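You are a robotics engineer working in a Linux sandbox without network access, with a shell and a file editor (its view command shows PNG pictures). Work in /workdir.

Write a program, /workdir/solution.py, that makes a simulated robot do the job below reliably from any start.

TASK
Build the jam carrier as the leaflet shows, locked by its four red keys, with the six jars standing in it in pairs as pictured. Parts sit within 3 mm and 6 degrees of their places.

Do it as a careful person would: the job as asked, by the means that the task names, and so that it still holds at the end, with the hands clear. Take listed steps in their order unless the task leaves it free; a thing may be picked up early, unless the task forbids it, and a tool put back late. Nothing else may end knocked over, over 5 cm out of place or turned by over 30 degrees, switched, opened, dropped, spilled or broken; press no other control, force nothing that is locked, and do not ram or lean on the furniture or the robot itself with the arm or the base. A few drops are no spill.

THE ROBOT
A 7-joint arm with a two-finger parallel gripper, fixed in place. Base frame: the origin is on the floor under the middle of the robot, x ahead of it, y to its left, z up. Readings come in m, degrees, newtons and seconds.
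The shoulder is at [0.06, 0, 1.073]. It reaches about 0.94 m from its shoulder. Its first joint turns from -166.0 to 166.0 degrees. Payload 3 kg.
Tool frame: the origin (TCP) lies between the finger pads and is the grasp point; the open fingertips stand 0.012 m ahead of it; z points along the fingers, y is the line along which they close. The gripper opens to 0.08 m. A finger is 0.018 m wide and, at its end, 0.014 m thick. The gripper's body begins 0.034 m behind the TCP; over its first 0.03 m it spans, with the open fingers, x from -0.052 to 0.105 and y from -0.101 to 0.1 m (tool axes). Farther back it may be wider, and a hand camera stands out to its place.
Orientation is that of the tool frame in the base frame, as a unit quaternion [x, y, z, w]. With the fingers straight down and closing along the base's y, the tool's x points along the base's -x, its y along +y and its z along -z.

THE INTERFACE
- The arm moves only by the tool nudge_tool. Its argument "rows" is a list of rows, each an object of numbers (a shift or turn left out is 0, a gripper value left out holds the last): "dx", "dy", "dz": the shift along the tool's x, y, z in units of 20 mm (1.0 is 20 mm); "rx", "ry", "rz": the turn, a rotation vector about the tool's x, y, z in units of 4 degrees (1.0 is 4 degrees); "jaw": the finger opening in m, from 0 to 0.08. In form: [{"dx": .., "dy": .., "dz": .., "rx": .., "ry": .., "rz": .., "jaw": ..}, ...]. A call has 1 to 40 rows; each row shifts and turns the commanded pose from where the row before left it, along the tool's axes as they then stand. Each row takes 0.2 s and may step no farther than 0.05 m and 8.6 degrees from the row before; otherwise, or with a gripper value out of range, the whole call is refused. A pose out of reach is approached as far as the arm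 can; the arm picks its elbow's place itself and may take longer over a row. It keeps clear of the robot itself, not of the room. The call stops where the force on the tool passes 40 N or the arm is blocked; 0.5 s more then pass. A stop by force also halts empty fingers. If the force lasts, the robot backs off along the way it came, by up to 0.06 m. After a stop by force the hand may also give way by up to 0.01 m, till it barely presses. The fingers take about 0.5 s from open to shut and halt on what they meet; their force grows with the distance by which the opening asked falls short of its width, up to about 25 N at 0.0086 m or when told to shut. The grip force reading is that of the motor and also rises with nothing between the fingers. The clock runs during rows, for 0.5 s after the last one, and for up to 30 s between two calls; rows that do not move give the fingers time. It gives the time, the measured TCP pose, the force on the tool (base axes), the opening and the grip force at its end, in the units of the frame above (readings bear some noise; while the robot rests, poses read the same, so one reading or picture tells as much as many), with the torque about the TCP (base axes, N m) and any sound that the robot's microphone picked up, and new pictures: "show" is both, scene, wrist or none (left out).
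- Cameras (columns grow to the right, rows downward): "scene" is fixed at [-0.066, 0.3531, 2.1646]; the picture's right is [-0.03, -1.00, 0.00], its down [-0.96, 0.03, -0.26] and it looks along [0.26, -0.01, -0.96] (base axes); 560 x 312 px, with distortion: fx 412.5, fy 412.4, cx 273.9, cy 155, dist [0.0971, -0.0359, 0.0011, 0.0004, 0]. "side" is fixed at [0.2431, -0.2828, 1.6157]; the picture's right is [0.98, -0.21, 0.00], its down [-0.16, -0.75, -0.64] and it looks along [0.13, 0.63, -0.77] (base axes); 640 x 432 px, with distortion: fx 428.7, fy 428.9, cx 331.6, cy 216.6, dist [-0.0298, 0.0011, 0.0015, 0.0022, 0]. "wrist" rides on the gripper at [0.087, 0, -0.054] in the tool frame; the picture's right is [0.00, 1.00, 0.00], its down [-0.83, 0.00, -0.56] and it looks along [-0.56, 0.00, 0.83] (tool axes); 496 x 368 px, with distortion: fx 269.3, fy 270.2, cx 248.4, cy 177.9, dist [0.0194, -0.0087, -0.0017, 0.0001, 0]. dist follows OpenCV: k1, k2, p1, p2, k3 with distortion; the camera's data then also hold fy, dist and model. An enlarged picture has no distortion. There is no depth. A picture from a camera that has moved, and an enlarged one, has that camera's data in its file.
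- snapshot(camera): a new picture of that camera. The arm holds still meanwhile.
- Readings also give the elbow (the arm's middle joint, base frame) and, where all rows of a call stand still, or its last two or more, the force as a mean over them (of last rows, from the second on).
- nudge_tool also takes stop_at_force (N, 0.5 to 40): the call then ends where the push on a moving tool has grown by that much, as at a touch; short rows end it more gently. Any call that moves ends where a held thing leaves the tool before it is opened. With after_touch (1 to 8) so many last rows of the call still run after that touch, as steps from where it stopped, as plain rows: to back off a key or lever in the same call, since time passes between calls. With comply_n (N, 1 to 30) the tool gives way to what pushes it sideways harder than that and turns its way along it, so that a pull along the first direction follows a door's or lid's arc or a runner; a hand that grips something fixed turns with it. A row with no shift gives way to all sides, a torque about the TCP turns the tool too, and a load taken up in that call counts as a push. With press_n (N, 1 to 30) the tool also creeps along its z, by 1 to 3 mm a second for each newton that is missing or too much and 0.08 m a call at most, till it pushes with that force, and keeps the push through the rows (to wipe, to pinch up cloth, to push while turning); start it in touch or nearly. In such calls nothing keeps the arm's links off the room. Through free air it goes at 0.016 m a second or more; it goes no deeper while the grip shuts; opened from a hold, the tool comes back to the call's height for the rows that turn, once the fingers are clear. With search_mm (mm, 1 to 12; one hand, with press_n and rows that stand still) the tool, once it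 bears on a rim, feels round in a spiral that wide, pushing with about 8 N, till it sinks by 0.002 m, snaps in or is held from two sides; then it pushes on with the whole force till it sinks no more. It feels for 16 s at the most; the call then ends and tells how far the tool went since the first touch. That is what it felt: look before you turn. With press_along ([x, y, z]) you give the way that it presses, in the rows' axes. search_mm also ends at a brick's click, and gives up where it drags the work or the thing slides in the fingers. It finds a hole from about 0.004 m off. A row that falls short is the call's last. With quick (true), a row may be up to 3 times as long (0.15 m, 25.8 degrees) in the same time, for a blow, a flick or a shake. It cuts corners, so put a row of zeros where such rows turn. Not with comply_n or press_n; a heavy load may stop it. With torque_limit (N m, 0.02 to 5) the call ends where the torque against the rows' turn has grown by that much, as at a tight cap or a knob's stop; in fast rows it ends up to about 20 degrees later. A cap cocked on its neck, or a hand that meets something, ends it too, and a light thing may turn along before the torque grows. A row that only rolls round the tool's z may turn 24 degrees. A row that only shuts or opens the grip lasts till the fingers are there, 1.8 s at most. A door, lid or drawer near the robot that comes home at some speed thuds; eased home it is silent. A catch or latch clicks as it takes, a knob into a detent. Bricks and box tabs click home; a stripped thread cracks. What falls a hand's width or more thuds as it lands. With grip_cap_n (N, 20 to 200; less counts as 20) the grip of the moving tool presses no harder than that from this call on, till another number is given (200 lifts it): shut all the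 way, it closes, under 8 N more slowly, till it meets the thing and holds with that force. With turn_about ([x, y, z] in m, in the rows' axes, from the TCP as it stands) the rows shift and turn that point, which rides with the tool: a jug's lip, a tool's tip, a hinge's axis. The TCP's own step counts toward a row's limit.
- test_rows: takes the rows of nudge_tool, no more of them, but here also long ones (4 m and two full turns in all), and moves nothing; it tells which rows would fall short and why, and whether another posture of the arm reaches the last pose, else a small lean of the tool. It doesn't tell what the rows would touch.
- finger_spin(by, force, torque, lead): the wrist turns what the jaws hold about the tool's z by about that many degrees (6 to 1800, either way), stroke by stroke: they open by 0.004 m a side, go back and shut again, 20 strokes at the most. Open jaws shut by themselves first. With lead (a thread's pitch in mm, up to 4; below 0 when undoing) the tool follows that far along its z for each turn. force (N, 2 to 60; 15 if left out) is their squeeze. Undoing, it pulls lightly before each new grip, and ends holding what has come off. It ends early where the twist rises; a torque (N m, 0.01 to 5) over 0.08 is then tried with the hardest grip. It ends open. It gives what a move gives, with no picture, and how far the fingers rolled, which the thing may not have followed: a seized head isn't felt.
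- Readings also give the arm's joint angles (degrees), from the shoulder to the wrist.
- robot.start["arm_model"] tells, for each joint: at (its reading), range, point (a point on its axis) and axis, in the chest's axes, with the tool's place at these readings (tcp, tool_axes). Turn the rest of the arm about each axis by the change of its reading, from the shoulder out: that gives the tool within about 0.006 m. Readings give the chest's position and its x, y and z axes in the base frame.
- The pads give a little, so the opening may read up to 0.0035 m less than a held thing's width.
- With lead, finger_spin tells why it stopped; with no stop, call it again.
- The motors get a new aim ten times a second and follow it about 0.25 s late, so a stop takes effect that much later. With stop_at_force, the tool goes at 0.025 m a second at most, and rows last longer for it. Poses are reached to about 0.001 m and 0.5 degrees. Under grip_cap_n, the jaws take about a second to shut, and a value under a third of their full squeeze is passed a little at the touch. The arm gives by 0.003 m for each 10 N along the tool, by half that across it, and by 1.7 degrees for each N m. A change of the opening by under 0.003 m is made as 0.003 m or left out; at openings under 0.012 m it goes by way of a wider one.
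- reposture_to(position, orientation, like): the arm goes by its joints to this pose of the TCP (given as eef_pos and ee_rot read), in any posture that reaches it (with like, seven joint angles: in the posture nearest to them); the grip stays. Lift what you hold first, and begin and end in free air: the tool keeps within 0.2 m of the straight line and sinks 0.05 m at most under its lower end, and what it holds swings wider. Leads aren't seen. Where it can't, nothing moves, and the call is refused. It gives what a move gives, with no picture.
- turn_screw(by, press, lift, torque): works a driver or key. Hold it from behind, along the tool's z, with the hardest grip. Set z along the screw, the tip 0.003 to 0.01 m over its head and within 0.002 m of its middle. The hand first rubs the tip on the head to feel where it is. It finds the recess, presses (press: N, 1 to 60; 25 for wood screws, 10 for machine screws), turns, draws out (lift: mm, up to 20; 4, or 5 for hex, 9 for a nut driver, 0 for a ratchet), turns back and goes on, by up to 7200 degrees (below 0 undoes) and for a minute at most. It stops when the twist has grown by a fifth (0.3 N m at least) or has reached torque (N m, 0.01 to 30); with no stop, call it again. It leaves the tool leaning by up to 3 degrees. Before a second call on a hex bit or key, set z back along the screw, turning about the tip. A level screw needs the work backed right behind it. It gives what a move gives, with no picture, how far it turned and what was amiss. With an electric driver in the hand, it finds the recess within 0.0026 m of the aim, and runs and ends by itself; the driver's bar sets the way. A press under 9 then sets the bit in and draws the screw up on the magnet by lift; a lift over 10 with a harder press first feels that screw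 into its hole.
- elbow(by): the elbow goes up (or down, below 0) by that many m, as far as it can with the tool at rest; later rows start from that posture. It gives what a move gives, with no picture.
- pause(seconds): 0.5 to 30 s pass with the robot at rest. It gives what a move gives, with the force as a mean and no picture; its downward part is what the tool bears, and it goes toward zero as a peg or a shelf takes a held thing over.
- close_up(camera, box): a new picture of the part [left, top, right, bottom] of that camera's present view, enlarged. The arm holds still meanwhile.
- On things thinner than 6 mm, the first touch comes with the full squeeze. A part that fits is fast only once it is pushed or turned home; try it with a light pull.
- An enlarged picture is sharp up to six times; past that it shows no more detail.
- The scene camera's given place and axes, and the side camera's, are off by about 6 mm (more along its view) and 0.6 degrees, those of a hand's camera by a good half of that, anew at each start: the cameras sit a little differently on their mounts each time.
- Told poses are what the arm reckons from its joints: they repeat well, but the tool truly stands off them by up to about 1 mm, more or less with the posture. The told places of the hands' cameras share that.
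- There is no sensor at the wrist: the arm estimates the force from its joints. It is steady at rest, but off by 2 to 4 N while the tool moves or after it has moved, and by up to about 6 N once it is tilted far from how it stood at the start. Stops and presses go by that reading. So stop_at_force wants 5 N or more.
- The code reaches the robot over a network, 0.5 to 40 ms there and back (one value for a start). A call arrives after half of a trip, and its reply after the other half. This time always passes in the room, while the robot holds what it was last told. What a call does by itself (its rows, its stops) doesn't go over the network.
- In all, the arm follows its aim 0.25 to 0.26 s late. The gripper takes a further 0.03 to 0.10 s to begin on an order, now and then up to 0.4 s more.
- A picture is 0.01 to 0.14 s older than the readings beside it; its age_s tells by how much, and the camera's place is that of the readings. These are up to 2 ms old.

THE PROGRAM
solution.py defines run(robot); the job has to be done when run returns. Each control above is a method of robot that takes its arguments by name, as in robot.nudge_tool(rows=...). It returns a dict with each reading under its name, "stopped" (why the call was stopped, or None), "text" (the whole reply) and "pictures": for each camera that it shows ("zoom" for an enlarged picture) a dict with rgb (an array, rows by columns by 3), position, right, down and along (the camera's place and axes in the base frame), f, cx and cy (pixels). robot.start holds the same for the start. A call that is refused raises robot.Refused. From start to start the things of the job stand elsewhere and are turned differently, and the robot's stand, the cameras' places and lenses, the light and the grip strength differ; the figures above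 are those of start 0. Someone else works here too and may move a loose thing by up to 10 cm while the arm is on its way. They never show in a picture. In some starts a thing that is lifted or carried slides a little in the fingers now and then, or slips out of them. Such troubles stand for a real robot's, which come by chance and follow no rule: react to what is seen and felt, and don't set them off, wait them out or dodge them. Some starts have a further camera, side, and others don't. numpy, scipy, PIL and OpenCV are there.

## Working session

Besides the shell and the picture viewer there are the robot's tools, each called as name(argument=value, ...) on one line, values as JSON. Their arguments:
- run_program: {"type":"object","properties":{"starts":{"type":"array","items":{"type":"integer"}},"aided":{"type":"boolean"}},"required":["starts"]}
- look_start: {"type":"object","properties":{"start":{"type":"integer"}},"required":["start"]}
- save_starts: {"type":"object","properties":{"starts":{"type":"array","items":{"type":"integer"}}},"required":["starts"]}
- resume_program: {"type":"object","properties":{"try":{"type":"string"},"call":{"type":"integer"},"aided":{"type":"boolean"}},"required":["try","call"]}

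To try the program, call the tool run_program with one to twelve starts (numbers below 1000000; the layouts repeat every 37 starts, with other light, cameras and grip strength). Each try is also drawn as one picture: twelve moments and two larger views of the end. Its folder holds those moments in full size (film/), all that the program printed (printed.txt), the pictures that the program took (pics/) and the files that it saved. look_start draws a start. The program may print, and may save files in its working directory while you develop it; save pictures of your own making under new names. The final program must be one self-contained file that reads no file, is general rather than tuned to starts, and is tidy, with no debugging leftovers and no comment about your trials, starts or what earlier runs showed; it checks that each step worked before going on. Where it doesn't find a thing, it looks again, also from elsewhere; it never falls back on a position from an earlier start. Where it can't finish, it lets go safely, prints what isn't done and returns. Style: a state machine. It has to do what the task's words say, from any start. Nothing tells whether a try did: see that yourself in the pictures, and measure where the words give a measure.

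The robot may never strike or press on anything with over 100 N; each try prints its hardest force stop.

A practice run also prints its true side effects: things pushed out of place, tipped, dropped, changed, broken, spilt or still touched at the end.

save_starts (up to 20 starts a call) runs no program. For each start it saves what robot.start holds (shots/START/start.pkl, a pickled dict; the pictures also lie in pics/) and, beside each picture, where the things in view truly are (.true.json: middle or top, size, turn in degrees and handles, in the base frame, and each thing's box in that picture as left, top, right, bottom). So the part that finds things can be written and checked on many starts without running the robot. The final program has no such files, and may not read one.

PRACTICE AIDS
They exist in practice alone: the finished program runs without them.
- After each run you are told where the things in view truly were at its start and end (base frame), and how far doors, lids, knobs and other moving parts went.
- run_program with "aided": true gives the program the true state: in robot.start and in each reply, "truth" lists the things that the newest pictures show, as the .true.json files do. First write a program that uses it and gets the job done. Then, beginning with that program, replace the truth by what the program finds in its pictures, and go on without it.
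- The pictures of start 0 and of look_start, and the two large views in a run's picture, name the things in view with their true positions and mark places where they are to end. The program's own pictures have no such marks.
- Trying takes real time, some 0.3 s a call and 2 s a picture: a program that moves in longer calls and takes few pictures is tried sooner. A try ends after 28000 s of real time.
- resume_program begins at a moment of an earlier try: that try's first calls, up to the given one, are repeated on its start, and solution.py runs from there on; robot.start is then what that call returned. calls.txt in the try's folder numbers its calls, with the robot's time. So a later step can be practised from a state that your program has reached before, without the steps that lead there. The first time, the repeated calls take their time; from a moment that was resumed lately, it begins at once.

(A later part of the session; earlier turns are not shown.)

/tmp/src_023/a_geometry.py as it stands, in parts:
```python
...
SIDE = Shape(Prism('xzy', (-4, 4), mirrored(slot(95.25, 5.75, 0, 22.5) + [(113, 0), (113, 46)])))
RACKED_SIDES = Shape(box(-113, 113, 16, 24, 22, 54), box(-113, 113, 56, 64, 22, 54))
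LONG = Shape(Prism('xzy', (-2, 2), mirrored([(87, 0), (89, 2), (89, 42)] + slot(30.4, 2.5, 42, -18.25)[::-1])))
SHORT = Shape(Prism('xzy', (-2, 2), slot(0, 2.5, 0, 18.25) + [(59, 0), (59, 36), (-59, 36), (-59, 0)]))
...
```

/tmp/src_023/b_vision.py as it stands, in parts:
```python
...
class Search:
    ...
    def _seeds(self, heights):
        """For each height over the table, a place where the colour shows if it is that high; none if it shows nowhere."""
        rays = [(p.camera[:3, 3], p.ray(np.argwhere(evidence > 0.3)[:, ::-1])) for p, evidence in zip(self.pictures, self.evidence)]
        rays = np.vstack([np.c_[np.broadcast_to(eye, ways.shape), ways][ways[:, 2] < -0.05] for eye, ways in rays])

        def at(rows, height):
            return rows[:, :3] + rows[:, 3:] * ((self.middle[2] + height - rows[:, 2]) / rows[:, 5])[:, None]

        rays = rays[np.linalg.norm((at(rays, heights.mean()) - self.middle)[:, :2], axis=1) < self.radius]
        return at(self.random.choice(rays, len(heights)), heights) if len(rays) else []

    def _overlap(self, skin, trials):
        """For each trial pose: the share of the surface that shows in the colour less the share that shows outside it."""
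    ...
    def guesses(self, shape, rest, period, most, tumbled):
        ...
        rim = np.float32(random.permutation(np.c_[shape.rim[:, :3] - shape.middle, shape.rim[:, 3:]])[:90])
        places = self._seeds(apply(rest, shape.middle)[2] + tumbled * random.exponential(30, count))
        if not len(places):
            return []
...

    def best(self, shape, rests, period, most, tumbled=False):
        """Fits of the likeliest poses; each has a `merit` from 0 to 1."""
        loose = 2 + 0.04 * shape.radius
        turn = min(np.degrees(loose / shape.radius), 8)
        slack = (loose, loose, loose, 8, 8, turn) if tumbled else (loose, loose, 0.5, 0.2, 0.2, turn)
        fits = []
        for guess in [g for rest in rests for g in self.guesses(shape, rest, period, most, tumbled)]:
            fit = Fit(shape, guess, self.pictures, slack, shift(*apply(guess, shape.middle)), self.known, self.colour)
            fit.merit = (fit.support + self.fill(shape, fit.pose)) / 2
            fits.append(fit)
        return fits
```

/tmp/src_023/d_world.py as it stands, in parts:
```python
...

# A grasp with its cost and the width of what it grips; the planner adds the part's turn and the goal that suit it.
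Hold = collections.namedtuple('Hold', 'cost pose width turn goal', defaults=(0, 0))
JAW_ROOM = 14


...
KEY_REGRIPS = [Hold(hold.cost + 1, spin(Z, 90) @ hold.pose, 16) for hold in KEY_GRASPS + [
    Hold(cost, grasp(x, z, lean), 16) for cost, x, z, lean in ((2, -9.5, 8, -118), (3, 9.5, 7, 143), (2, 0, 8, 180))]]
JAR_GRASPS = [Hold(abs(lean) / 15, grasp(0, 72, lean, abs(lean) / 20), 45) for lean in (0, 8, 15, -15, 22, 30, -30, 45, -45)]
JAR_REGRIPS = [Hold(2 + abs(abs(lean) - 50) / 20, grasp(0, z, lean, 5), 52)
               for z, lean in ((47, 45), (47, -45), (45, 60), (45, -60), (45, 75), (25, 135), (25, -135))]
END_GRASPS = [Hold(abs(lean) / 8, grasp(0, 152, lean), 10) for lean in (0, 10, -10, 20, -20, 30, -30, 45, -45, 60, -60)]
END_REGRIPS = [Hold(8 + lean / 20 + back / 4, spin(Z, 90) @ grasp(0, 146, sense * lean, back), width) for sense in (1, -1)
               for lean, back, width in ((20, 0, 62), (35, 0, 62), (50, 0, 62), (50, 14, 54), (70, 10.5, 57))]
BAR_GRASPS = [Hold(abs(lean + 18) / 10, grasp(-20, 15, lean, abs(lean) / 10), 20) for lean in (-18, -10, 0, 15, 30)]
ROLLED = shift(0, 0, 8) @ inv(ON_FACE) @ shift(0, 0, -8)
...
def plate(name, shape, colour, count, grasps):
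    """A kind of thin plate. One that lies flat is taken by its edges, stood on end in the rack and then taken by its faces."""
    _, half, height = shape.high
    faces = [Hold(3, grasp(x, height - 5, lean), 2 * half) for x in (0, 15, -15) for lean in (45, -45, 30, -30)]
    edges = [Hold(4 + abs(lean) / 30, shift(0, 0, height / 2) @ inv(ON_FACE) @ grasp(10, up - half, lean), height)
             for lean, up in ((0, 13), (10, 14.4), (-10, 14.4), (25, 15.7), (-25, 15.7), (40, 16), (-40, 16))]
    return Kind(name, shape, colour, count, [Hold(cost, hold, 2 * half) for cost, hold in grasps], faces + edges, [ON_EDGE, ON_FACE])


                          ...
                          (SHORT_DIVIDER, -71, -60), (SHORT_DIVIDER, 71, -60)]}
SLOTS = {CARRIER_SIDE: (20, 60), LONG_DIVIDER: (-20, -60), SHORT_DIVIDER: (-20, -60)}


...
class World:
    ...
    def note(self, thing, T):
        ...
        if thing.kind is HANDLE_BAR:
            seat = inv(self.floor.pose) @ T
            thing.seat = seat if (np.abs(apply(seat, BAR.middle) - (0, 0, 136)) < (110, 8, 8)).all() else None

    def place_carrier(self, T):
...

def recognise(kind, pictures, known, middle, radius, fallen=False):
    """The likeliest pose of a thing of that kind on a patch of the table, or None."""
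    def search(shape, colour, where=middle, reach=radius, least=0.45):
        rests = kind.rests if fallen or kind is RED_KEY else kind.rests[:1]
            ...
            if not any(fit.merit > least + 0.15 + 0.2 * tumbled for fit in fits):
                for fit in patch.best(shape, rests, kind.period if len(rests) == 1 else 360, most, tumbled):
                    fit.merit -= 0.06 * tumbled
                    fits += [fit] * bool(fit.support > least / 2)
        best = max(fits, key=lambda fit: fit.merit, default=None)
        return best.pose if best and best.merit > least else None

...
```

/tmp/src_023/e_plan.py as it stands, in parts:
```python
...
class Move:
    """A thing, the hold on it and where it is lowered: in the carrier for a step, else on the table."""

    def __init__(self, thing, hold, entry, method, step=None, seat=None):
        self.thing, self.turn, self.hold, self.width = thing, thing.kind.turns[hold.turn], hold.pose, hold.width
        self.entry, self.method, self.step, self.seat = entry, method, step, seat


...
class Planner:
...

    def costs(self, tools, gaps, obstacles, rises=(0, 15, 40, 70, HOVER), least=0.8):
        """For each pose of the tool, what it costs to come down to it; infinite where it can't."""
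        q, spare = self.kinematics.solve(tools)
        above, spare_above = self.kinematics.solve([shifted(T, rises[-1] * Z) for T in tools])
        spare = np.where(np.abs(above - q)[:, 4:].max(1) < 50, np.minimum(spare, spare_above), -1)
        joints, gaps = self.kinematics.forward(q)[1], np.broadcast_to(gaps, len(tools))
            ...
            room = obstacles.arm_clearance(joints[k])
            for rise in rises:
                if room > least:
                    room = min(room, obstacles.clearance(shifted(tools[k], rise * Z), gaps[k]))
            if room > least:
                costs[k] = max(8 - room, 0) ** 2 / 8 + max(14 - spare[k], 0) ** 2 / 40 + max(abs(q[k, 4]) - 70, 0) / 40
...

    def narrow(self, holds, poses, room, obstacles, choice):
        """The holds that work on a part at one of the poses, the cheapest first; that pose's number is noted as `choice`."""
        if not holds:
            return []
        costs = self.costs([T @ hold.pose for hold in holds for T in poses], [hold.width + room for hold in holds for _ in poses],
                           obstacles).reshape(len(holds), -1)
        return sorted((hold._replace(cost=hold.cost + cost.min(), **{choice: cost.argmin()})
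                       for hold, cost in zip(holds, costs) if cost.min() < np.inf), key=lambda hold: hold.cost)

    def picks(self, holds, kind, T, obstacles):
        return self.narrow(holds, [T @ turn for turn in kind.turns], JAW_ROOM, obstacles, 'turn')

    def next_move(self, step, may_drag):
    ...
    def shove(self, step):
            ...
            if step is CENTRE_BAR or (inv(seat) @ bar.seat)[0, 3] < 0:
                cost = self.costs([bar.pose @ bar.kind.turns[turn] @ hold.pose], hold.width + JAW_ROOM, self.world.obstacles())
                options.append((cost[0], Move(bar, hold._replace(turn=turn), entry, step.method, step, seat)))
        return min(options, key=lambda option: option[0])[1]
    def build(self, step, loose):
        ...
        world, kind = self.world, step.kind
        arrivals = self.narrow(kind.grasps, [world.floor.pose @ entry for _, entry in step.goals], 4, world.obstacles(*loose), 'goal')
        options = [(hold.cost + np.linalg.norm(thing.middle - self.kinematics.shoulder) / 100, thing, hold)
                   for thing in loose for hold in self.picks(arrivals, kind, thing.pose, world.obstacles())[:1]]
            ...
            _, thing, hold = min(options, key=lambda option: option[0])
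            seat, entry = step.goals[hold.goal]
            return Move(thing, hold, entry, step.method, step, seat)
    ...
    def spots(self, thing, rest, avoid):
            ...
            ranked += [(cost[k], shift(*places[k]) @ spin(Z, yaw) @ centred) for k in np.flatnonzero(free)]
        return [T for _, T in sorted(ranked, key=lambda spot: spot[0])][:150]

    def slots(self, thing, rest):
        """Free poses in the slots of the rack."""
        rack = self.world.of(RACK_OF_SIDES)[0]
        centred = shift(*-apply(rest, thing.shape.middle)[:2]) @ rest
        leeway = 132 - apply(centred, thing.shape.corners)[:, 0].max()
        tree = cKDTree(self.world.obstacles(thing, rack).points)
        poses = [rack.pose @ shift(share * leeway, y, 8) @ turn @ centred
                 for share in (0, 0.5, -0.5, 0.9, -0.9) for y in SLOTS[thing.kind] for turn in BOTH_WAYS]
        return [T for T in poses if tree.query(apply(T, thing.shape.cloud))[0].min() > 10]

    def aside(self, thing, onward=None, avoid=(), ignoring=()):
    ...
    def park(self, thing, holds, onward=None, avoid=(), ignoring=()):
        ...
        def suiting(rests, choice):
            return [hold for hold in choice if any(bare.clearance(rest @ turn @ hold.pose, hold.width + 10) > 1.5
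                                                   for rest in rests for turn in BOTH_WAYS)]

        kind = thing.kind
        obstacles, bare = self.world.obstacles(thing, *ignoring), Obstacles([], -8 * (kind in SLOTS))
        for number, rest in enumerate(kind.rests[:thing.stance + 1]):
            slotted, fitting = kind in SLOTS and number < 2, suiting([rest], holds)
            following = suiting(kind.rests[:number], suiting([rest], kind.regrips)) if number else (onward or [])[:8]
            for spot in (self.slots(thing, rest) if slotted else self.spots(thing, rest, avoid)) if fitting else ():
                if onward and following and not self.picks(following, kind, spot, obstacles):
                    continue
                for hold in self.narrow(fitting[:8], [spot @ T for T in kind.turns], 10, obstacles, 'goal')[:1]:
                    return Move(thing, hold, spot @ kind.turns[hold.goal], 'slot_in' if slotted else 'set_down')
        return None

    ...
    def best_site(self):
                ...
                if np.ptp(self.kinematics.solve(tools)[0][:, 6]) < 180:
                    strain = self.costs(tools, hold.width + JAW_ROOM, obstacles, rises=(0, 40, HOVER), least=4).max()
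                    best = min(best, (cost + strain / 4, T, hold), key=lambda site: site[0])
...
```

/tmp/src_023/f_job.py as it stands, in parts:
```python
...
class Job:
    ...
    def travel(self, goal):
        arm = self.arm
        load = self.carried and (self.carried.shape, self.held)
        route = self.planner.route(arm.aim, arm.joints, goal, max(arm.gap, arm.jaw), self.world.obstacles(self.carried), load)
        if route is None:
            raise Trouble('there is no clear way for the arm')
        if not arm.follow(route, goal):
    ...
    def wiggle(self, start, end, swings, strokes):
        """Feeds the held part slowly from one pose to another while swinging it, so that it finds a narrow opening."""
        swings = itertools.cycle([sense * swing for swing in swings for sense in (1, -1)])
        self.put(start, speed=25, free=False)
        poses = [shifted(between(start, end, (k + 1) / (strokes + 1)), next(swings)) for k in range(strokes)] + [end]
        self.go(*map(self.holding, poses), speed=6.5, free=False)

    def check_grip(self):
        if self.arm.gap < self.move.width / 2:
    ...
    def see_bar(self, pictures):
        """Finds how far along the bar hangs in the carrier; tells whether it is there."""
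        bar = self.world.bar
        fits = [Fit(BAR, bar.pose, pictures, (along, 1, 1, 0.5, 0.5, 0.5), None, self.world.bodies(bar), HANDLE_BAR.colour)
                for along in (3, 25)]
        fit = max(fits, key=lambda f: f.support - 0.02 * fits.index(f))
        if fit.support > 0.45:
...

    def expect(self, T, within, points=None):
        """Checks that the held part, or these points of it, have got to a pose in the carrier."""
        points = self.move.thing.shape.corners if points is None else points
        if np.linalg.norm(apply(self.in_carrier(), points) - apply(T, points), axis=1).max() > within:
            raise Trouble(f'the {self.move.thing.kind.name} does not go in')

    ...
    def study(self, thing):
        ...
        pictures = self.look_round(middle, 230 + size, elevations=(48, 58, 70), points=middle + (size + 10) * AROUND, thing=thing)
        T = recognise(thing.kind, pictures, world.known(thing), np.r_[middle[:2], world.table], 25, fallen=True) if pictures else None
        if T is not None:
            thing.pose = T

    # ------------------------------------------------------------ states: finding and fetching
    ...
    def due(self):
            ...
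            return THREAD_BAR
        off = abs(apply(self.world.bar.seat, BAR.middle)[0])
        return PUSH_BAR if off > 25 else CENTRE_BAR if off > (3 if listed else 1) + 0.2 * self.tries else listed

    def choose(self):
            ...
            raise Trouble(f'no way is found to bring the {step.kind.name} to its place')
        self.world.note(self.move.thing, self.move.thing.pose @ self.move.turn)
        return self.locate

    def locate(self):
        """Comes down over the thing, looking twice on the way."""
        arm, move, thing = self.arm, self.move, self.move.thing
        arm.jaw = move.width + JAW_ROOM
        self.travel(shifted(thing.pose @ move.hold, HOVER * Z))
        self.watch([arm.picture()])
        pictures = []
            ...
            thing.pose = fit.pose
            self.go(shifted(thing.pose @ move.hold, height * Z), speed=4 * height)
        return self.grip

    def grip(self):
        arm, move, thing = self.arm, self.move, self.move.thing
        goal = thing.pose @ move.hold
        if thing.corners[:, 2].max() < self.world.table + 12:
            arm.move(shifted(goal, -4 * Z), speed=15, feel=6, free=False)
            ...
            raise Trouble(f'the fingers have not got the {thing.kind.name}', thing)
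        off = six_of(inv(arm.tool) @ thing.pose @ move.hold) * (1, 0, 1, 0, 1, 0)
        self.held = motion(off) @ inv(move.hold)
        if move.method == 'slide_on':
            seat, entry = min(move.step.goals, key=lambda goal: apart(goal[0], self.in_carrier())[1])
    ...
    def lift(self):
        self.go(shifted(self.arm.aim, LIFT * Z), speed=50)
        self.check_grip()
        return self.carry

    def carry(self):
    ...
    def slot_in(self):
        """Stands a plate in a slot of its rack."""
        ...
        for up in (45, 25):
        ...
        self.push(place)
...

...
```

```bash
cd /workdir && cat > /tmp/e1.py <<'E'
import sys; sys.path.insert(0,'/workdir/tools')
from rep import rep
rep('src/a_geometry.py',
("RACKED_SIDES = Shape(box(-113, 113, 16, 24, 22, 54), box(-113, 113, 56, 64, 22, 54))\n",
 "RACKED_SIDES = Shape(box(-113, 113, 16, 24, 22, 54), box(-113, 113, 56, 64, 22, 54))\n"
 "HUNG_SIDES = Shape(box(-113, 113, -68, -60, 24, 70), box(-113, 113, 60, 68, 24, 70))\n"))

rep('src/b_vision.py',
('''        """For each height over the table, a place where the colour shows if it is that high; none if it shows nowhere."""
''','''        """As many places as heights are given: where the colour shows, if it is so high over the table. None if it shows nowhere."""
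'''),
('''
        def at(rows, height):
            return rows[:, :3] + rows[:, 3:] * ((self.middle[2] + height - rows[:, 2]) / rows[:, 5])[:, None]

        rays = rays[np.linalg.norm((at(rays, heights.mean()) - self.middle)[:, :2], axis=1) < self.radius]
        return at(self.random.choice(rays, len(heights)), heights) if len(rays) else []
''','''        if not len(rays):
            return []
        rays = self.random.choice(rays, (40, len(heights)))
        places = rays[..., :3] + rays[..., 3:] * ((self.middle[2] + heights - rays[..., 2]) / rays[..., 5])[..., None]
        places = places[np.linalg.norm((places - self.middle)[..., :2], axis=2) < self.radius]
        return np.resize(places, (len(heights), 3)) if len(places) else []
'''),
("        places = self._seeds(apply(rest, shape.middle)[2] + tumbled * random.exponential(30, count))\n",
 "        raised = np.where(random.random(count) < 0.7, random.exponential(20, count), random.uniform(20, 130, count))\n"
 "        places = self._seeds(apply(rest, shape.middle)[2] + tumbled * raised)\n"),
('''    def best(self, shape, rests, period, most, tumbled=False):
        """Fits of the likeliest poses; each has a `merit` from 0 to 1."""
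''','''    def fit(self, shape, guess, tumbled):
        """A fit from one guess, with a `merit` from 0 to 1."""
'''),
('''        fits = []
        for guess in [g for rest in rests for g in self.guesses(shape, rest, period, most, tumbled)]:
            fit = Fit(shape, guess, self.pictures, slack, shift(*apply(guess, shape.middle)), self.known, self.colour)
            fit.merit = (fit.support + self.fill(shape, fit.pose)) / 2
            fits.append(fit)
        return fits
''','''        fit = Fit(shape, guess, self.pictures, slack, shift(*apply(guess, shape.middle)), self.known, self.colour)
        fit.merit = (fit.support + self.fill(shape, fit.pose)) / 2 - 0.06 * tumbled
        return fit
'''))

rep('src/d_world.py',
('''# A grasp with its cost and the width of what it grips; the planner adds the part's turn and the goal that suit it.
Hold = collections.namedtuple('Hold', 'cost pose width turn goal', defaults=(0, 0))
JAW_ROOM = 14
''','''# A way for the hand to a part: the number of the part's pose, and how much of the way runs along the fingers, not upright.
Access = collections.namedtuple('Access', 'number back', defaults=(0, 0))
# A grasp with its cost, the width of what it grips and how much wider the fingers open. The planner adds `pick` and `drop`.
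Hold = collections.namedtuple('Hold', 'cost pose width room pick drop', defaults=(14, Access(), Access()))
Slot = collections.namedtuple('Slot', 'rack y width')
'''),
('''    Hold(cost, grasp(x, z, lean), 16) for cost, x, z, lean in ((2, -9.5, 8, -118), (3, 9.5, 7, 143), (2, 0, 8, 180))]]
''','''    Hold(cost, grasp(x, z, lean), 16) for cost, x, z, lean in ((2, -9.5, 8, -118), (3, 9.5, 7, 143), (2, 0, 8, 180))]] + [
    Hold(4 + back / 4, spin(Z, turn) @ grasp(0, 29, lean, back), 16, 10)
    for turn in (0, 90) for lean in range(-160, 181, 20) for back in (5.5, 9, 12)]
'''),
('''JAR_REGRIPS = [Hold(2 + abs(abs(lean) - 50) / 20, grasp(0, z, lean, 5), 52)
               for z, lean in ((47, 45), (47, -45), (45, 60), (45, -60), (45, 75), (25, 135), (25, -135))]
''','''JAR_REGRIPS = [Hold(2 + abs(abs(lean) - 50) / 20, grasp(0, z, lean, 5), 52)
               for z, lean in ((47, 45), (47, -45), (45, 60), (45, -60), (45, 75), (25, 135), (25, -135))] + [
    Hold(7, grasp(0, z, lean, 7), 52, 10) for z in (22, 42) for lean in (70, 90, 110, -70, -90, -110)]
'''),
('''END_REGRIPS = [Hold(8 + lean / 20 + back / 4, spin(Z, 90) @ grasp(0, 146, sense * lean, back), width) for sense in (1, -1)
               for lean, back, width in ((20, 0, 62), (35, 0, 62), (50, 0, 62), (50, 14, 54), (70, 10.5, 57))]
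''','''END_REGRIPS = [Hold(8, shift(0, 9, 151.75) @ inv(ON_FACE) @ turn @ DOWN, 14.5, 3.2) for turn in BOTH_WAYS]
'''),
('''    _, half, height = shape.high
    faces = [Hold(3, grasp(x, height - 5, lean), 2 * half) for x in (0, 15, -15) for lean in (45, -45, 30, -30)]
    edges = [Hold(4 + abs(lean) / 30, shift(0, 0, height / 2) @ inv(ON_FACE) @ grasp(10, up - half, lean), height)
             for lean, up in ((0, 13), (10, 14.4), (-10, 14.4), (25, 15.7), (-25, 15.7), (40, 16), (-40, 16))]
    return Kind(name, shape, colour, count, [Hold(cost, hold, 2 * half) for cost, hold in grasps], faces + edges, [ON_EDGE, ON_FACE])
''','''    length, half, height = shape.high
    flip = shift(0, 0, height) @ ON_HEAD
    faces = [Hold(3 + 2 * abs(share) + abs(lean - 45) / 30, grasp(share * length, height - 5, lean), 2 * half)
             for share in (0, 0.3, -0.3, 0.7, -0.7) for lean in (60, 45, 30, 0, -20)]
    edges = [Hold(4 + abs(share - 0.15) + abs(lean) / 30 + up / 5, side @ shift(0, 0, height / 2) @ inv(ON_FACE)
                  @ grasp(share * length, up - half + 9 * np.sin(np.radians(abs(lean))) + 12 * np.cos(np.radians(lean)), lean), height, 10)
             for side in (UPRIGHT, flip @ spin(Z, 180)) for share in (0.15, -0.15, 0.6, -0.6)
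             for lean in (0, 20, -20, 40, -40) for up in (-3, 1, 2)]
    return Kind(name, shape, colour, count, [Hold(cost, hold, 2 * half) for cost, hold in grasps],
                faces + [hold._replace(pose=flip @ hold.pose) for hold in faces] + edges, [ON_EDGE, ON_FACE], double=flip)
'''),
("SLOTS = {CARRIER_SIDE: (20, 60), LONG_DIVIDER: (-20, -60), SHORT_DIVIDER: (-20, -60)}\n",
 "PLATES = (CARRIER_SIDE, LONG_DIVIDER, SHORT_DIVIDER)\n"
 "SLOTS = [Slot(RACK_OF_ENDS, -25, 11), Slot(RACK_OF_ENDS, 25, 11), Slot(RACK_OF_SIDES, 60, 9), Slot(RACK_OF_SIDES, 20, 9),\n"
 "         Slot(RACK_OF_SIDES, -20, 5), Slot(RACK_OF_SIDES, -60, 5)]\n"
 "LOADED_CARRIER = Kind('carrier', HUNG_SIDES, 'green')\n"),
('''            seat = inv(self.floor.pose) @ T
            thing.seat = seat if (np.abs(apply(seat, BAR.middle) - (0, 0, 136)) < (110, 8, 8)).all() else None
''','''            thing.seat = inv(self.floor.pose) @ T if self.ends_passed() else None

    def ends_passed(self):
        """The number of ends that the bar passes through."""
        holes = apply(inv(self.bar.pose) @ self.floor.pose, [(-95, 0, 136), (95, 0, 136)])
        return (np.abs(holes - BAR.middle) < (121, 7, 7)).all(1).sum()
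'''),
('''def recognise(kind, pictures, known, middle, radius, fallen=False):
    """The likeliest pose of a thing of that kind on a patch of the table, or None."""
''','''def recognise(kind, pictures, known, middle, radius, fallen=False, hints=()):
    """The likeliest pose of a thing of that kind on a patch of the table, or None; `hints` are poses worth a try."""
'''),
('''                for fit in patch.best(shape, rests, kind.period if len(rests) == 1 else 360, most, tumbled):
                    fit.merit -= 0.06 * tumbled
                    fits += [fit] * bool(fit.support > least / 2)
        best = max(fits, key=lambda fit: fit.merit, default=None)
''','''                guesses = [T for rest in rests for T in patch.guesses(shape, rest, 360 if rests[1:] else kind.period, most, tumbled)]
                fits += [fit for fit in (patch.fit(shape, T, tumbled) for T in guesses) if fit.support > least / 2]
        fits += [patch.fit(shape, T, True) for T in hints]
        best = max(fits, key=lambda fit: fit.merit, default=None)
'''))

rep('src/e_plan.py',
('''    """A thing, the hold on it and where it is lowered: in the carrier for a step, else on the table."""

    def __init__(self, thing, hold, entry, method, step=None, seat=None):
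        self.thing, self.turn, self.hold, self.width = thing, thing.kind.turns[hold.turn], hold.pose, hold.width
        self.entry, self.method, self.step, self.seat = entry, method, step, seat
''','''    """A thing, the hold on it and where it is lowered: in the carrier for a step, else on the table or into a slot."""

    def __init__(self, thing, hold, entry, method, step=None, seat=None, slot=None):
        self.thing, self.hold, self.width = thing, hold, hold.width
        self.entry, self.method, self.step, self.seat, self.slot = entry, method, step, seat, slot
'''),
('''    def costs(self, tools, gaps, obstacles, rises=(0, 15, 40, 70, HOVER), least=0.8):
        """For each pose of the tool, what it costs to come down to it; infinite where it can't."""
        q, spare = self.kinematics.solve(tools)
        above, spare_above = self.kinematics.solve([shifted(T, rises[-1] * Z) for T in tools])
''','''    def costs(self, tools, gaps, obstacles, rises=(0, 15, 40, 70, HOVER), least=0.8, back=0):
        """For each pose of the tool, what it costs to come down to it, the last `back` along the fingers; infinite where it can't."""
        q, spare = self.kinematics.solve(tools)
        above, spare_above = self.kinematics.solve([shifted(T @ shift(0, 0, -back), rises[-1] * Z) for T in tools])
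'''),
('''            for rise in rises:
                if room > least:
                    room = min(room, obstacles.clearance(shifted(tools[k], rise * Z), gaps[k]))
''','''            for behind, rise in [(behind, 0) for behind in range(0, back, 15)] + [(back, rise) for rise in rises]:
                if room > least:
                    room = min(room, obstacles.clearance(shifted(tools[k] @ shift(0, 0, -behind), rise * Z), gaps[k]))
'''),
('''    def narrow(self, holds, poses, room, obstacles, choice):
        """The holds that work on a part at one of the poses, the cheapest first; that pose's number is noted as `choice`."""
        if not holds:
            return []
        costs = self.costs([T @ hold.pose for hold in holds for T in poses], [hold.width + room for hold in holds for _ in poses],
                           obstacles).reshape(len(holds), -1)
        return sorted((hold._replace(cost=hold.cost + cost.min(), **{choice: cost.argmin()})
                       for hold, cost in zip(holds, costs) if cost.min() < np.inf), key=lambda hold: hold.cost)

    def picks(self, holds, kind, T, obstacles):
        return self.narrow(holds, [T @ turn for turn in kind.turns], JAW_ROOM, obstacles, 'turn')
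''','''    def narrow(self, holds, poses, obstacles, choice, room=np.inf, backs=(0, 30)):
        """The holds that work on a part at one of the poses, the cheapest first, each with its access noted as `choice`."""
        found = []
        for back in backs:
            if holds:
                gaps = [hold.width + min(room, hold.room) for hold in holds for _ in poses]
                costs = self.costs([T @ hold.pose for hold in holds for T in poses], gaps, obstacles, back=back).reshape(len(holds), -1)
                found += [hold._replace(cost=hold.cost + cost.min() + back / 15, **{choice: Access(cost.argmin(), back)})
                          for hold, cost in zip(holds, costs) if cost.min() < np.inf]
                holds = [hold for hold, cost in zip(holds, costs) if cost.min() == np.inf]
        return sorted(found, key=lambda hold: hold.cost)

    def picks(self, holds, kind, T, obstacles):
        return self.narrow(holds, [T @ turn for turn in kind.turns], obstacles, 'pick')
'''),
("hold.width + JAW_ROOM, self.world.obstacles())","hold.width + hold.room, self.world.obstacles())"),
("hold._replace(turn=turn)","hold._replace(pick=Access(turn))"),
("        arrivals = self.narrow(kind.grasps, [world.floor.pose @ entry for _, entry in step.goals], 4, world.obstacles(*loose), 'goal')\n",
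 "        entries = [world.floor.pose @ entry for _, entry in step.goals]\n"
 "        arrivals = self.narrow(kind.grasps, entries, world.obstacles(*loose), 'drop', room=4, backs=(0,))\n"),
("step.goals[hold.goal]","step.goals[hold.drop.number]"),
("        return [T for _, T in sorted(ranked, key=lambda spot: spot[0])][:150]\n",
 "        return [(T, None) for _, T in sorted(ranked, key=lambda spot: spot[0])][:150]\n"),
('''        """Free poses in the slots of the rack."""
        rack = self.world.of(RACK_OF_SIDES)[0]
        centred = shift(*-apply(rest, thing.shape.middle)[:2]) @ rest
        leeway = 132 - apply(centred, thing.shape.corners)[:, 0].max()
        tree = cKDTree(self.world.obstacles(thing, rack).points)
        poses = [rack.pose @ shift(share * leeway, y, 8) @ turn @ centred
                 for share in (0, 0.5, -0.5, 0.9, -0.9) for y in SLOTS[thing.kind] for turn in BOTH_WAYS]
        return [T for T in poses if tree.query(apply(T, thing.shape.cloud))[0].min() > 10]
''','''        """Free poses in the racks, each with its slot: a snug slot for an upright plate, a wide one for a plate on end."""
        world, thickness = self.world, 2 * thing.shape.high[1]
        centred = shift(*-apply(rest, thing.shape.middle)[:2]) @ rest
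        length = apply(centred, thing.shape.corners)[:, 0].max()
        tree = cKDTree(world.obstacles(thing, *world.of(RACK_OF_SIDES), *world.of(RACK_OF_ENDS)).points)
        poses = [(world.of(slot.rack)[0].pose @ shift(share * (slot.rack.shape.high[0] - length), slot.y, 8) @ turn @ centred, slot)
                 for slot in SLOTS if (slot.width == thickness + 1 if rest is UPRIGHT else slot.width > 8)
                 for share in (0, 0.5, -0.5, 0.9, -0.9) for turn in BOTH_WAYS]
        return [(T, slot) for T, slot in poses if tree.query(apply(T, thing.shape.cloud))[0].min() > 10]
'''),
('''            return [hold for hold in choice if any(bare.clearance(rest @ turn @ hold.pose, hold.width + 10) > 1.5
''','''            return [hold for hold in choice if any(bare.clearance(rest @ turn @ hold.pose, hold.width + 10) > 0.9
'''),
('''        obstacles, bare = self.world.obstacles(thing, *ignoring), Obstacles([], -8 * (kind in SLOTS))
''','''        others, bare = self.world.bodies(thing, *ignoring), Obstacles([], -8 * (kind in PLATES))
'''),
("kind in SLOTS and number < 2","kind in PLATES and number < 2"),
('''            for spot in (self.slots(thing, rest) if slotted else self.spots(thing, rest, avoid)) if fitting else ():
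                if onward and following and not self.picks(following, kind, spot, obstacles):
                    continue
                for hold in self.narrow(fitting[:8], [spot @ T for T in kind.turns], 10, obstacles, 'goal')[:1]:
                    return Move(thing, hold, spot @ kind.turns[hold.goal], 'slot_in' if slotted else 'set_down')
''','''            for spot, slot in (self.slots(thing, rest) if slotted else self.spots(thing, rest, avoid)) if fitting else ():
                obstacles = Obstacles(others + [(thing.shape, spot)], self.world.table)
                for hold in self.narrow(fitting[:12], [spot @ T for T in kind.turns], obstacles, 'drop', room=10)[:1]:
                    if not (onward and following) or self.picks(following[:12], kind, spot, obstacles):
                        return Move(thing, hold, spot @ kind.turns[hold.drop.number], 'slot_in' if slot else 'set_down', slot=slot)
'''),
("self.costs(tools, hold.width + JAW_ROOM, obstacles, rises=(0, 40, HOVER)","self.costs(tools, hold.width + hold.room, obstacles, rises=(0, 40, HOVER)"))

rep('src/f_job.py',
('''        """Feeds the held part slowly from one pose to another while swinging it, so that it finds a narrow opening."""
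        swings = itertools.cycle([sense * swing for swing in swings for sense in (1, -1)])
''','''        """Feeds the held part slowly from one pose to another while swinging it, so that it finds a narrow opening.

        After trouble it swings wider.
        """
        wider = 1 + min(len(self.troubles), 2) / 2
        swings = itertools.cycle([wider * sense * swing for swing in swings for sense in (1, -1)])
'''),
('''        """Finds how far along the bar hangs in the carrier; tells whether it is there."""
        bar = self.world.bar
        fits = [Fit(BAR, bar.pose, pictures, (along, 1, 1, 0.5, 0.5, 0.5), None, self.world.bodies(bar), HANDLE_BAR.colour)
                for along in (3, 25)]
''','''        """Finds how the bar hangs in the carrier, level or tipped in one end; tells whether it is there."""
        bar = self.world.bar
        hole = self.world.floor.pose @ shift(np.copysign(95, apply(bar.seat, BAR.middle)[0]), 0, 136)
        fits = [Fit(BAR, bar.pose, pictures, (along, 1, 1, 0.5, tilt, 0.5), frame, self.world.bodies(bar), HANDLE_BAR.colour)
                for along, tilt, frame in ((3, 0.5, None), (25, 0.5, None), (12, 5, hole))]
'''),
('''    def expect(self, T, within, points=None):
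        """Checks that the held part, or these points of it, have got to a pose in the carrier."""
        points = self.move.thing.shape.corners if points is None else points
        if np.linalg.norm(apply(self.in_carrier(), points) - apply(T, points), axis=1).max() > within:
''','''    def miss(self, T, points=None):
        """How far the held part, or these points of it, are off a pose in the carrier."""
        points = self.move.thing.shape.corners if points is None else points
        return np.linalg.norm(apply(self.in_carrier(), points) - apply(T, points), axis=1).max()

    def expect(self, T, within, points=None):
        if self.miss(T, points) > within:
'''),
('''        T = recognise(thing.kind, pictures, world.known(thing), np.r_[middle[:2], world.table], 25, fallen=True) if pictures else None
        if T is not None:
            thing.pose = T
''','''        hints = [thing.pose @ turn for turn in (UPRIGHT, thing.kind.double) if turn is not None]
        T = recognise(thing.kind, pictures, world.known(thing), np.r_[middle[:2], world.table], 25, True, hints) if pictures else None
        if T is not None:
            thing.pose = T
'''),
('''        off = abs(apply(self.world.bar.seat, BAR.middle)[0])
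        return PUSH_BAR if off > 25 else CENTRE_BAR if off > (3 if listed else 1) + 0.2 * self.tries else listed
''','''        if self.world.ends_passed() < 2:
            return PUSH_BAR
        off = abs(apply(self.world.bar.seat, BAR.middle)[0])
        return CENTRE_BAR if off > (3 if listed else 1) + 0.2 * self.tries else listed
'''),
("        self.world.note(self.move.thing, self.move.thing.pose @ self.move.turn)\n",
 "        thing = self.move.thing\n        self.world.note(thing, thing.pose @ thing.kind.turns[self.move.hold.pick.number])\n"),
('''        arm, move, thing = self.arm, self.move, self.move.thing
        arm.jaw = move.width + JAW_ROOM
        self.travel(shifted(thing.pose @ move.hold, HOVER * Z))
''','''        arm, hold, thing = self.arm, self.move.hold, self.move.thing
        before = hold.pose @ shift(0, 0, -hold.pick.back)
        arm.jaw = hold.width + hold.room
        self.travel(shifted(thing.pose @ before, HOVER * Z))
'''),
("            self.go(shifted(thing.pose @ move.hold, height * Z), speed=4 * height)\n",
 "            self.go(shifted(thing.pose @ before, height * Z), speed=4 * height)\n"),
('''        goal = thing.pose @ move.hold
        if thing.corners''','''        goal = thing.pose @ move.hold.pose
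        if move.hold.pick.back:
            self.go(goal @ shift(0, 0, -move.hold.pick.back), speed=50)
        if thing.corners'''),
('''six_of(inv(arm.tool) @ thing.pose @ move.hold) * (1, 0, 1, 0, 1, 0)
        self.held = motion(off) @ inv(move.hold)
''','''six_of(inv(arm.tool) @ goal) * (1, 0, 1, 0, 1, 0)
        self.held = motion(off) @ inv(move.hold.pose)
'''),
('''        self.go(shifted(self.arm.aim, LIFT * Z), speed=50)
        self.check_grip()
        return self.carry
''','''        """Lifts the part, unless it is caught in something."""
        arm, thing, start = self.arm, self.move.thing, self.arm.aim
        lifted = arm.move(shifted(start, LIFT * Z), speed=25, feel=12 + 3 * len(self.troubles))
        self.check_grip()
        if not lifted:
            arm.move(start, speed=25, free=False)
            self.let_go()
            raise Trouble(f'the {thing.kind.name} is caught', thing)
        return self.carry
'''),
('''        """Stands a plate in a slot of its rack."""
        move, rack, floor = self.move, self.world.of(RACK_OF_SIDES)[0], self.world.floor
        in_rack, pictures = inv(rack.pose) @ move.entry, []
        for up in (45, 25):
''','''        """Stands a plate in a slot of a rack; in a wide slot it is leant away from the hand."""
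        move, slot, floor = self.move, self.move.slot, self.world.floor
        rack, depth = self.world.of(slot.rack)[0], slot.rack.shape.high[2] - 8
        in_rack, pictures = inv(rack.pose) @ move.entry, []
        for up in (45, depth + 10):
'''),
('''        self.wiggle(shifted(place, 16 * Z), shifted(place, 9.5 * Z), [1.2 * across, 2.4 * across], 12)
        self.push(place)
        self.see_held(self.arm.picture())
        self.expect(place, 5)
        return self.release
''','''        self.wiggle(shifted(place, (depth + 2) * Z), shifted(place, (depth - 4.5) * Z), [1.2 * across, 2.4 * across], 12)
        self.push(place)
        self.see_held(self.arm.picture())
        self.expect(place, 6, move.thing.shape.corners[apply(in_rack, move.thing.shape.corners)[:, 2] < 12])
        play = (slot.width - 2 * move.thing.shape.high[1]) / depth
        if play > 0.1:
            axis = rack.pose @ shift(0, slot.y, 8 + depth / 2)
            lean = np.degrees(np.arctan(play)) * np.sign(-self.arm.tool[:3, 2] @ axis[:3, 1])
            self.go(axis @ spin(X, 0.7 * lean) @ inv(axis) @ shifted(self.arm.tool, 0.5 * Z), speed=15, free=False)
            move.entry = axis @ spin(X, lean) @ inv(axis) @ move.entry
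        return self.release
'''),
("        return self.lower_in([(6, [1.1 * Y])])\n","        return self.lower_in([(6, [1.1 * Y, 1.1 * X])])\n"),
('''        """Feeds the bar on through the second end."""
''','''        """Feeds the bar on through the second end, feeling ever wider for the hole, or else takes it back to where it balances."""
'''),
('''        self.put(seat @ shift(-46), speed=25, free=False)
        self.observe(apply(seat, box(85, 105, -25, 25, -15, 31).corners))
        self.wiggle(seat @ shift(-39), seat @ shift(-30), [1.5 * Z], 10)
        self.push(seat @ shift(3.5))
        self.expect(seat @ shift(3.5), 4)
        return self.rock_bar(self.holding(seat), seat[:3, 0])
''','''        for swings in ([2 * Z], [4 * Z], [4 * Z + 1.5 * Y, 4 * Z - 1.5 * Y]):
            self.put(seat @ shift(-46), speed=25, free=False)
            self.observe(apply(seat, box(85, 105, -25, 25, -15, 31).corners), slack=(3, 1.5))
            self.wiggle(seat @ shift(-39), seat @ shift(-28), swings, 12)
            self.push(seat @ shift(3.5))
            if self.miss(seat @ shift(3.5)) < 4:
                return self.rock_bar(self.holding(seat), seat[:3, 0])
        self.put(seat @ shift(-93), speed=25, free=False)
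        raise Trouble('the bar does not go through', self.move.thing)
'''),
("        arm.open(self.move.width + room)\n","        arm.open(self.move.width + min(room, self.move.hold.room))\n"),
('''        arm = self.arm
        self.go(shifted(arm.aim, 25 * Z), speed=40)
''','''        arm = self.arm
        if self.move.hold.drop.back:
            self.go(arm.aim @ shift(0, 0, -self.move.hold.drop.back), speed=20)
        self.go(shifted(arm.aim, 25 * Z), speed=40)
'''),
('''            thing.pose = move.entry
            fit = self.sight(thing, [self.last_look], 3)
            if fit.support < 0.35:
                raise Trouble(f'the {thing.kind.name} has not stayed where it was put', thing)
            thing.pose = fit.pose
''','''            thing.pose = move.entry
            if thing.stance:
                self.study(thing)
            fit = self.sight(thing, [self.last_look], 1 if thing.stance else 3)
            if fit.support < 0.35:
                raise Trouble(f'the {thing.kind.name} has not stayed where it was put', thing)
            thing.pose = fit.pose
'''),
("    def seated(self, thing, seat, fit, within):\n","    def seated(self, thing, seat, fit, within, least=0.35):\n"),
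("        return fit.support > 0.35 and np.hypot","        return fit.support > least and np.hypot"),
("not self.seated(thing, thing.seat, fit, 5):","not self.seated(thing, thing.seat, fit, 5, 0.25):"),
('''            arm.open(max(arm.gap + 6, move.width + JAW_ROOM))
''','''            arm.open(max(arm.gap + 6, move.width + move.hold.room))
        if move and not self.carried and move.hold.pick.back and apart(arm.tool, move.thing.pose @ move.hold.pose)[0] < 30:
            arm.move(arm.tool @ shift(0, 0, -move.hold.pick.back), speed=25, free=False)
'''),
("[Hold(0, inv(self.held), self.move.width)]","[Hold(0, inv(self.held), self.move.width, self.move.hold.room)]"),
('''        T = recognise(thing.kind, pictures, world.known(thing), place, 200, fallen=True) if pictures else None
        if T is None:
            middle, more = self.look_over_table()
            T = recognise(thing.kind, pictures + more, world.known(thing), middle, 650, fallen=True)
''','''        kind, known = thing.kind, world.known(*world.built()) if thing is world.floor else world.known(thing)
        if thing is world.floor and all(side.seat is not None for side in world.of(CARRIER_SIDE)):
            kind = LOADED_CARRIER
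        T = recognise(kind, pictures, known, place, 200, fallen=True) if pictures else None
        if T is None:
            middle, more = self.look_over_table()
            T = recognise(kind, pictures + more, known, middle, 650, fallen=True)
'''))
rep('exp/devtail.py',
("def _seated2(self, thing, seat, fit, within):\n    ok = _seated(self, thing, seat, fit, within)","def _seated2(self, thing, seat, fit, *a):\n    ok = _seated(self, thing, seat, fit, *a)"),
("if who not in ('best', 'calibrate')","if who not in ('fit', 'calibrate')"),
("""def recognise(kind, pictures, known, middle, radius, fallen=False):
    T = _rec(kind, pictures, known, middle, radius, fallen)""","""def recognise(kind, pictures, known, middle, radius, fallen=False, hints=()):
    T = _rec(kind, pictures, known, middle, radius, fallen, hints)"""),
("middle=middle, radius=radius, T=T)","middle=middle, radius=radius, T=T, hints=hints)"))
E
python /tmp/e1.py && grep -n "JAW_ROOM\|move\.hold\b[^.]\|\.turn\b\|\.goal\b\|patch.best\|SLOTS" src/*.py tools/*.py; cat tools/plantest.py tools/dev.py
```

```text
src/d_world.py:95:SLOTS = [Slot(RACK_OF_ENDS, -25, 11), Slot(RACK_OF_ENDS, 25, 11), Slot(RACK_OF_SIDES, 60, 9), Slot(RACK_OF_SIDES, 20, 9),
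src/e_plan.py:198:                 for slot in SLOTS if (slot.width == thickness + 1 if rest is UPRIGHT else slot.width > 8)
src/f_job.py:261:        arm, hold, thing = self.arm, self.move.hold, self.move.thing
tools/plantest.py:15:        th=m.thing; pick=th.pose@m.turn@m.hold; entry=m.entry if m.step is None else world.floor.pose@m.entry; place=entry@m.hold
tools/plantest.py:17:        r1=P.route(tool,K.solve([tool])[0][0],shifted(pick,HOVER*Z),m.width+JAW_ROOM,world.obstacles())
import sys; sys.path.insert(0,'/workdir/tools')
from st import *
ims=[]; verbose=len(sys.argv)>2
def world_of(s):
    if s in STARTS: return world7(s),Kinematics(load(f'/workdir/shots/{s}/start.pkl'))
    d,w,k,P,st=state(sorted(glob.glob(f'runs/*_start{s}/state_00*.pkl'))[-1].rsplit('/',1)[0]+'/'+sorted(os.path.basename(f) for f in glob.glob(sorted(glob.glob(f'runs/*_start{s}/state_00*.pkl'))[-1].rsplit('/',1)[0]+'/state_0*'))[0]); return w,k
for s in eval(sys.argv[1]):
    world,K=world_of(s); P=Planner(world,K); steps=leaflet_steps(); steps[-2:-2]=[THREAD_BAR,PUSH_BAR,CENTRE_BAR]; drag=True; line=f'{s}: '; t0=time.time()
    tool=shift(*world.floor.pose[:3,3]*(0.8,0.8,0)+1100*Z)@spin(Z,heading(world.floor.pose[:3,3]))@DOWN; extra=[]; paths=[]
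    for n in range(40):
        if not steps: break
        t=time.time(); m=P.next_move(steps[0],drag)
        if m is not None and m.method in BAR_SHOVES: m.thing.seat=m.seat; m.thing.pose=world.floor.pose@m.seat; steps.pop(0); continue
        if m is None: line+=f' FAIL({steps[0].kind.name})'; break
        th=m.thing; pick=th.pose@m.turn@m.hold; entry=m.entry if m.step is None else world.floor.pose@m.entry; place=entry@m.hold
        H=[entry@a@m.hold for a in m.step.hovers] if m.step else [shifted(place,45*Z)]; hover=H[K.solve(H)[1].argmax()]
        r1=P.route(tool,K.solve([tool])[0][0],shifted(pick,HOVER*Z),m.width+JAW_ROOM,world.obstacles())
        t1=time.time(); a=shifted(pick,LIFT*Z)
        r2=[1] if m.method in('drag','push_bar') else P.route(a,K.solve([a])[0][0],hover,m.width,world.obstacles(th),(th.shape,inv(m.hold)))
        h=m.hold; lean=np.degrees(np.arccos(np.clip(-h[2,2],-1,1)))
        if m.step is None: line+=f' [{m.method} {th.kind.name} {lean:.0f}]'
        elif lean>1 and m.method not in('drop_key','cross_divider') or verbose: line+=f' {th.kind.name}@{lean:.0f}'
        else: line+=' '+th.kind.name[0]
        if r1 is None: line+='!R1'
        if r2 is None: line+='!R2(%.1f)'%world.obstacles(th).clearance(hover,m.width)
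        elif len(r2)>1:
            C=np.array([apply(T@inv(h),th.shape.corners) for T in K.forward(r2)[0]]); z=C[:,:,2].min(1)-world.table; paths.append((C.mean(1),z))
            line+='%.0f/%.0f'%(z.mean(),z.max())+'F'*int(abs(r2[-1,4]-r2[0,4])>90)+('(%.1fs)'%(time.time()-t1) if verbose else '')
        if m.method=='drag': world.place_carrier(m.entry); drag=False
        elif m.step is None: th.pose=m.entry; extra.append((th.shape,th.pose))
        else: th.seat=m.seat; th.pose=world.floor.pose@m.seat; steps.pop(0); drag=False
        tool=shifted(th.pose@m.hold,HOVER*Z)
    print(line,'t %.0f'%(time.time()-t0),flush=True)
    w=world_of(s)[0]; ims.append(plot(w,extra+[(FLOOR,world.floor.pose)],paths))
mont(ims,'/workdir/pics/m.png',4,labels=[str(s) for s in eval(sys.argv[1])])
import glob,pickle,sys,os,time
import numpy as np
_src=''.join(open(f).read() for f in sorted(glob.glob('/workdir/src/*.py')))
open('/tmp/core.py','w').write(_src)
sys.path.insert(0,'/tmp'); sys.path.insert(0,'/workdir/tools')
from core import *
import core
from mont import mont
np.set_printoptions(precision=2,suppress=True,linewidth=200)
STARTS=[1,2,3,4,5,6,8,11,13,16,17,19]
def load(p): return pickle.load(open(p,'rb'))
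def campose(d):
    return pose(Rotation.from_matrix(np.c_[d['right'],d['down'],d['along']]).as_matrix(),np.array(d['position'])*1000)
def toolpose(d): return pose(d['R'],np.array(d['eef'])*1000)
def overlay(pic,bodies,scale=2,others=(),col=(0,255,255)):
    im=cv2.resize(np.clip(pic.rgb,0,255).astype(np.uint8),None,fx=scale,fy=scale,interpolation=cv2.INTER_CUBIC)
    for shape,T in bodies:
        e=Edges(pic,shape,T,[o for o in others if o[1] is not T],spacing=3.0)
        for p,o in zip(e.pixels,e.outline):
            cv2.circle(im,tuple(((p+0.5)*scale*16-8).astype(int)),10,col if o else (255,0,255),-1,cv2.LINE_AA,4)
    return im
def truthpose(t,z0):
    return shift(t['centre'][0]*1000,t['centre'][1]*1000,z0)@spin(Z,t['yaw'])
_a=np.radians(34.22); NOM=pose(np.array([[0,1,0],[-np.cos(_a),0,-np.sin(_a)],[-np.sin(_a),0,np.cos(_a)]]).T,(86.7,0,-53.8))
def mounts(): return load('/workdir/exp/mounts.pkl')
def pic7(s,n):
    d=load(f'/workdir/runs/007_start{s}/{n}.pkl'); return Picture(d,toolpose(d),mounts()[s],fingers(toolpose(d),80),GREY[s])
def truth7(s,name,z0=740):
    return [truthpose(t,z0) for t in load(f'/workdir/runs/007_start{s}/truth.pkl') if t['name']==name]
def rectify(p,T,ur,vr,s=4,grid=10):
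    u=np.arange(ur[0]*s,ur[1]*s)/s; v=np.arange(vr[1]*s,vr[0]*s,-1)/s
    P=apply(T,np.stack(np.broadcast_arrays(u[None,:],v[:,None],0.),-1))
    px=p.project(P); im=np.clip(sample(p.rgb,px)*p.shows(px,0)[...,None],0,255).astype(np.uint8).copy()
    if grid:
        for a in np.arange(np.ceil(ur[0]/grid)*grid,ur[1],grid):
            for b in np.arange(np.ceil(vr[0]/grid)*grid,vr[1],grid):
                cv2.circle(im,(int((a-ur[0])*s),int((vr[1]-b)*s)),2 if a%(5*grid)==0 and b%(5*grid)==0 else 0,(255,0,0) if a==0 or b==0 else (0,255,255),-1)
    return im
GREY={1:(-.05,.08),2:(.02,-.04),3:(.03,-.01),4:(0,.06),5:(-.01,.03),6:(-.02,.04),8:(-.06,.06),11:(-.02,0),13:(.01,-.04),16:(-.03,.03),17:(-.02,.03),19:(.05,-.02)}
def world7(s):
    """world from the offline recognition of runs/007"""
    w=load('/workdir/exp/W.pkl')[s]; world=World(740)
    for n,k in (('floor',CARRIER_FLOOR),('srack',RACK_OF_SIDES),('ends',RACK_OF_ENDS),('purple',JARS[0]),('yellow',JARS[1]),('red',JARS[2]),('block',KEY_BLOCK),('bar',HANDLE_BAR),('leaf',STANDING_LEAFLET),('key',RED_KEY)):
        for T in w.get(n,[]): world.add(k,T)
    world.outline=ConvexHull(np.vstack([t.corners[:,:2] for t in world.things])).equations
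    return world
COL={'floor':(230,200,120),'rack of the sides':(120,70,40),'rack of the ends':(170,110,60),'tomato jar':(220,40,40),'quince jar':(230,220,40),'damson jar':(150,60,200),'key block':(200,170,120),'bar':(255,140,30),'leaflet':(230,230,230),'key':(255,0,0)}
def plot(world,extra=(),paths=()):
    a=heading(world.of(STANDING_LEAFLET)[0].pose[:3,3]-(60,0,0)); V=spin(Z,90-a)@shift(-60,0,0)
    im=np.full((350,500,3),60,np.uint8); k=0.4
    def px(P): P=apply(V,P); return np.c_[250+P[:,0]*k,350-(P[:,1]-150)*k].astype(np.int32)
    for r in (400,500,600,700,800): cv2.circle(im,(250,410),int(r*k),(100,100,100))
    for t in world.things:
        if t.kind.name in COL: cv2.fillPoly(im,[cv2.convexHull(px(t.corners)) if t.kind.name!='floor' else px(apply(t.pose,np.c_[FLOOR_OUTLINE,np.zeros(16)]))],COL[t.kind.name])
    for shape,T in extra: cv2.polylines(im,[cv2.convexHull(px(apply(T,shape.corners)))],True,(0,255,255))
    for P,z in paths:
        for a,b,h in zip(px(P),px(P)[1:],z): cv2.line(im,tuple(map(int,a)),tuple(map(int,b)),(0,255,0) if h<60 else (255,255,255) if h<130 else (255,0,255))
    return im
```

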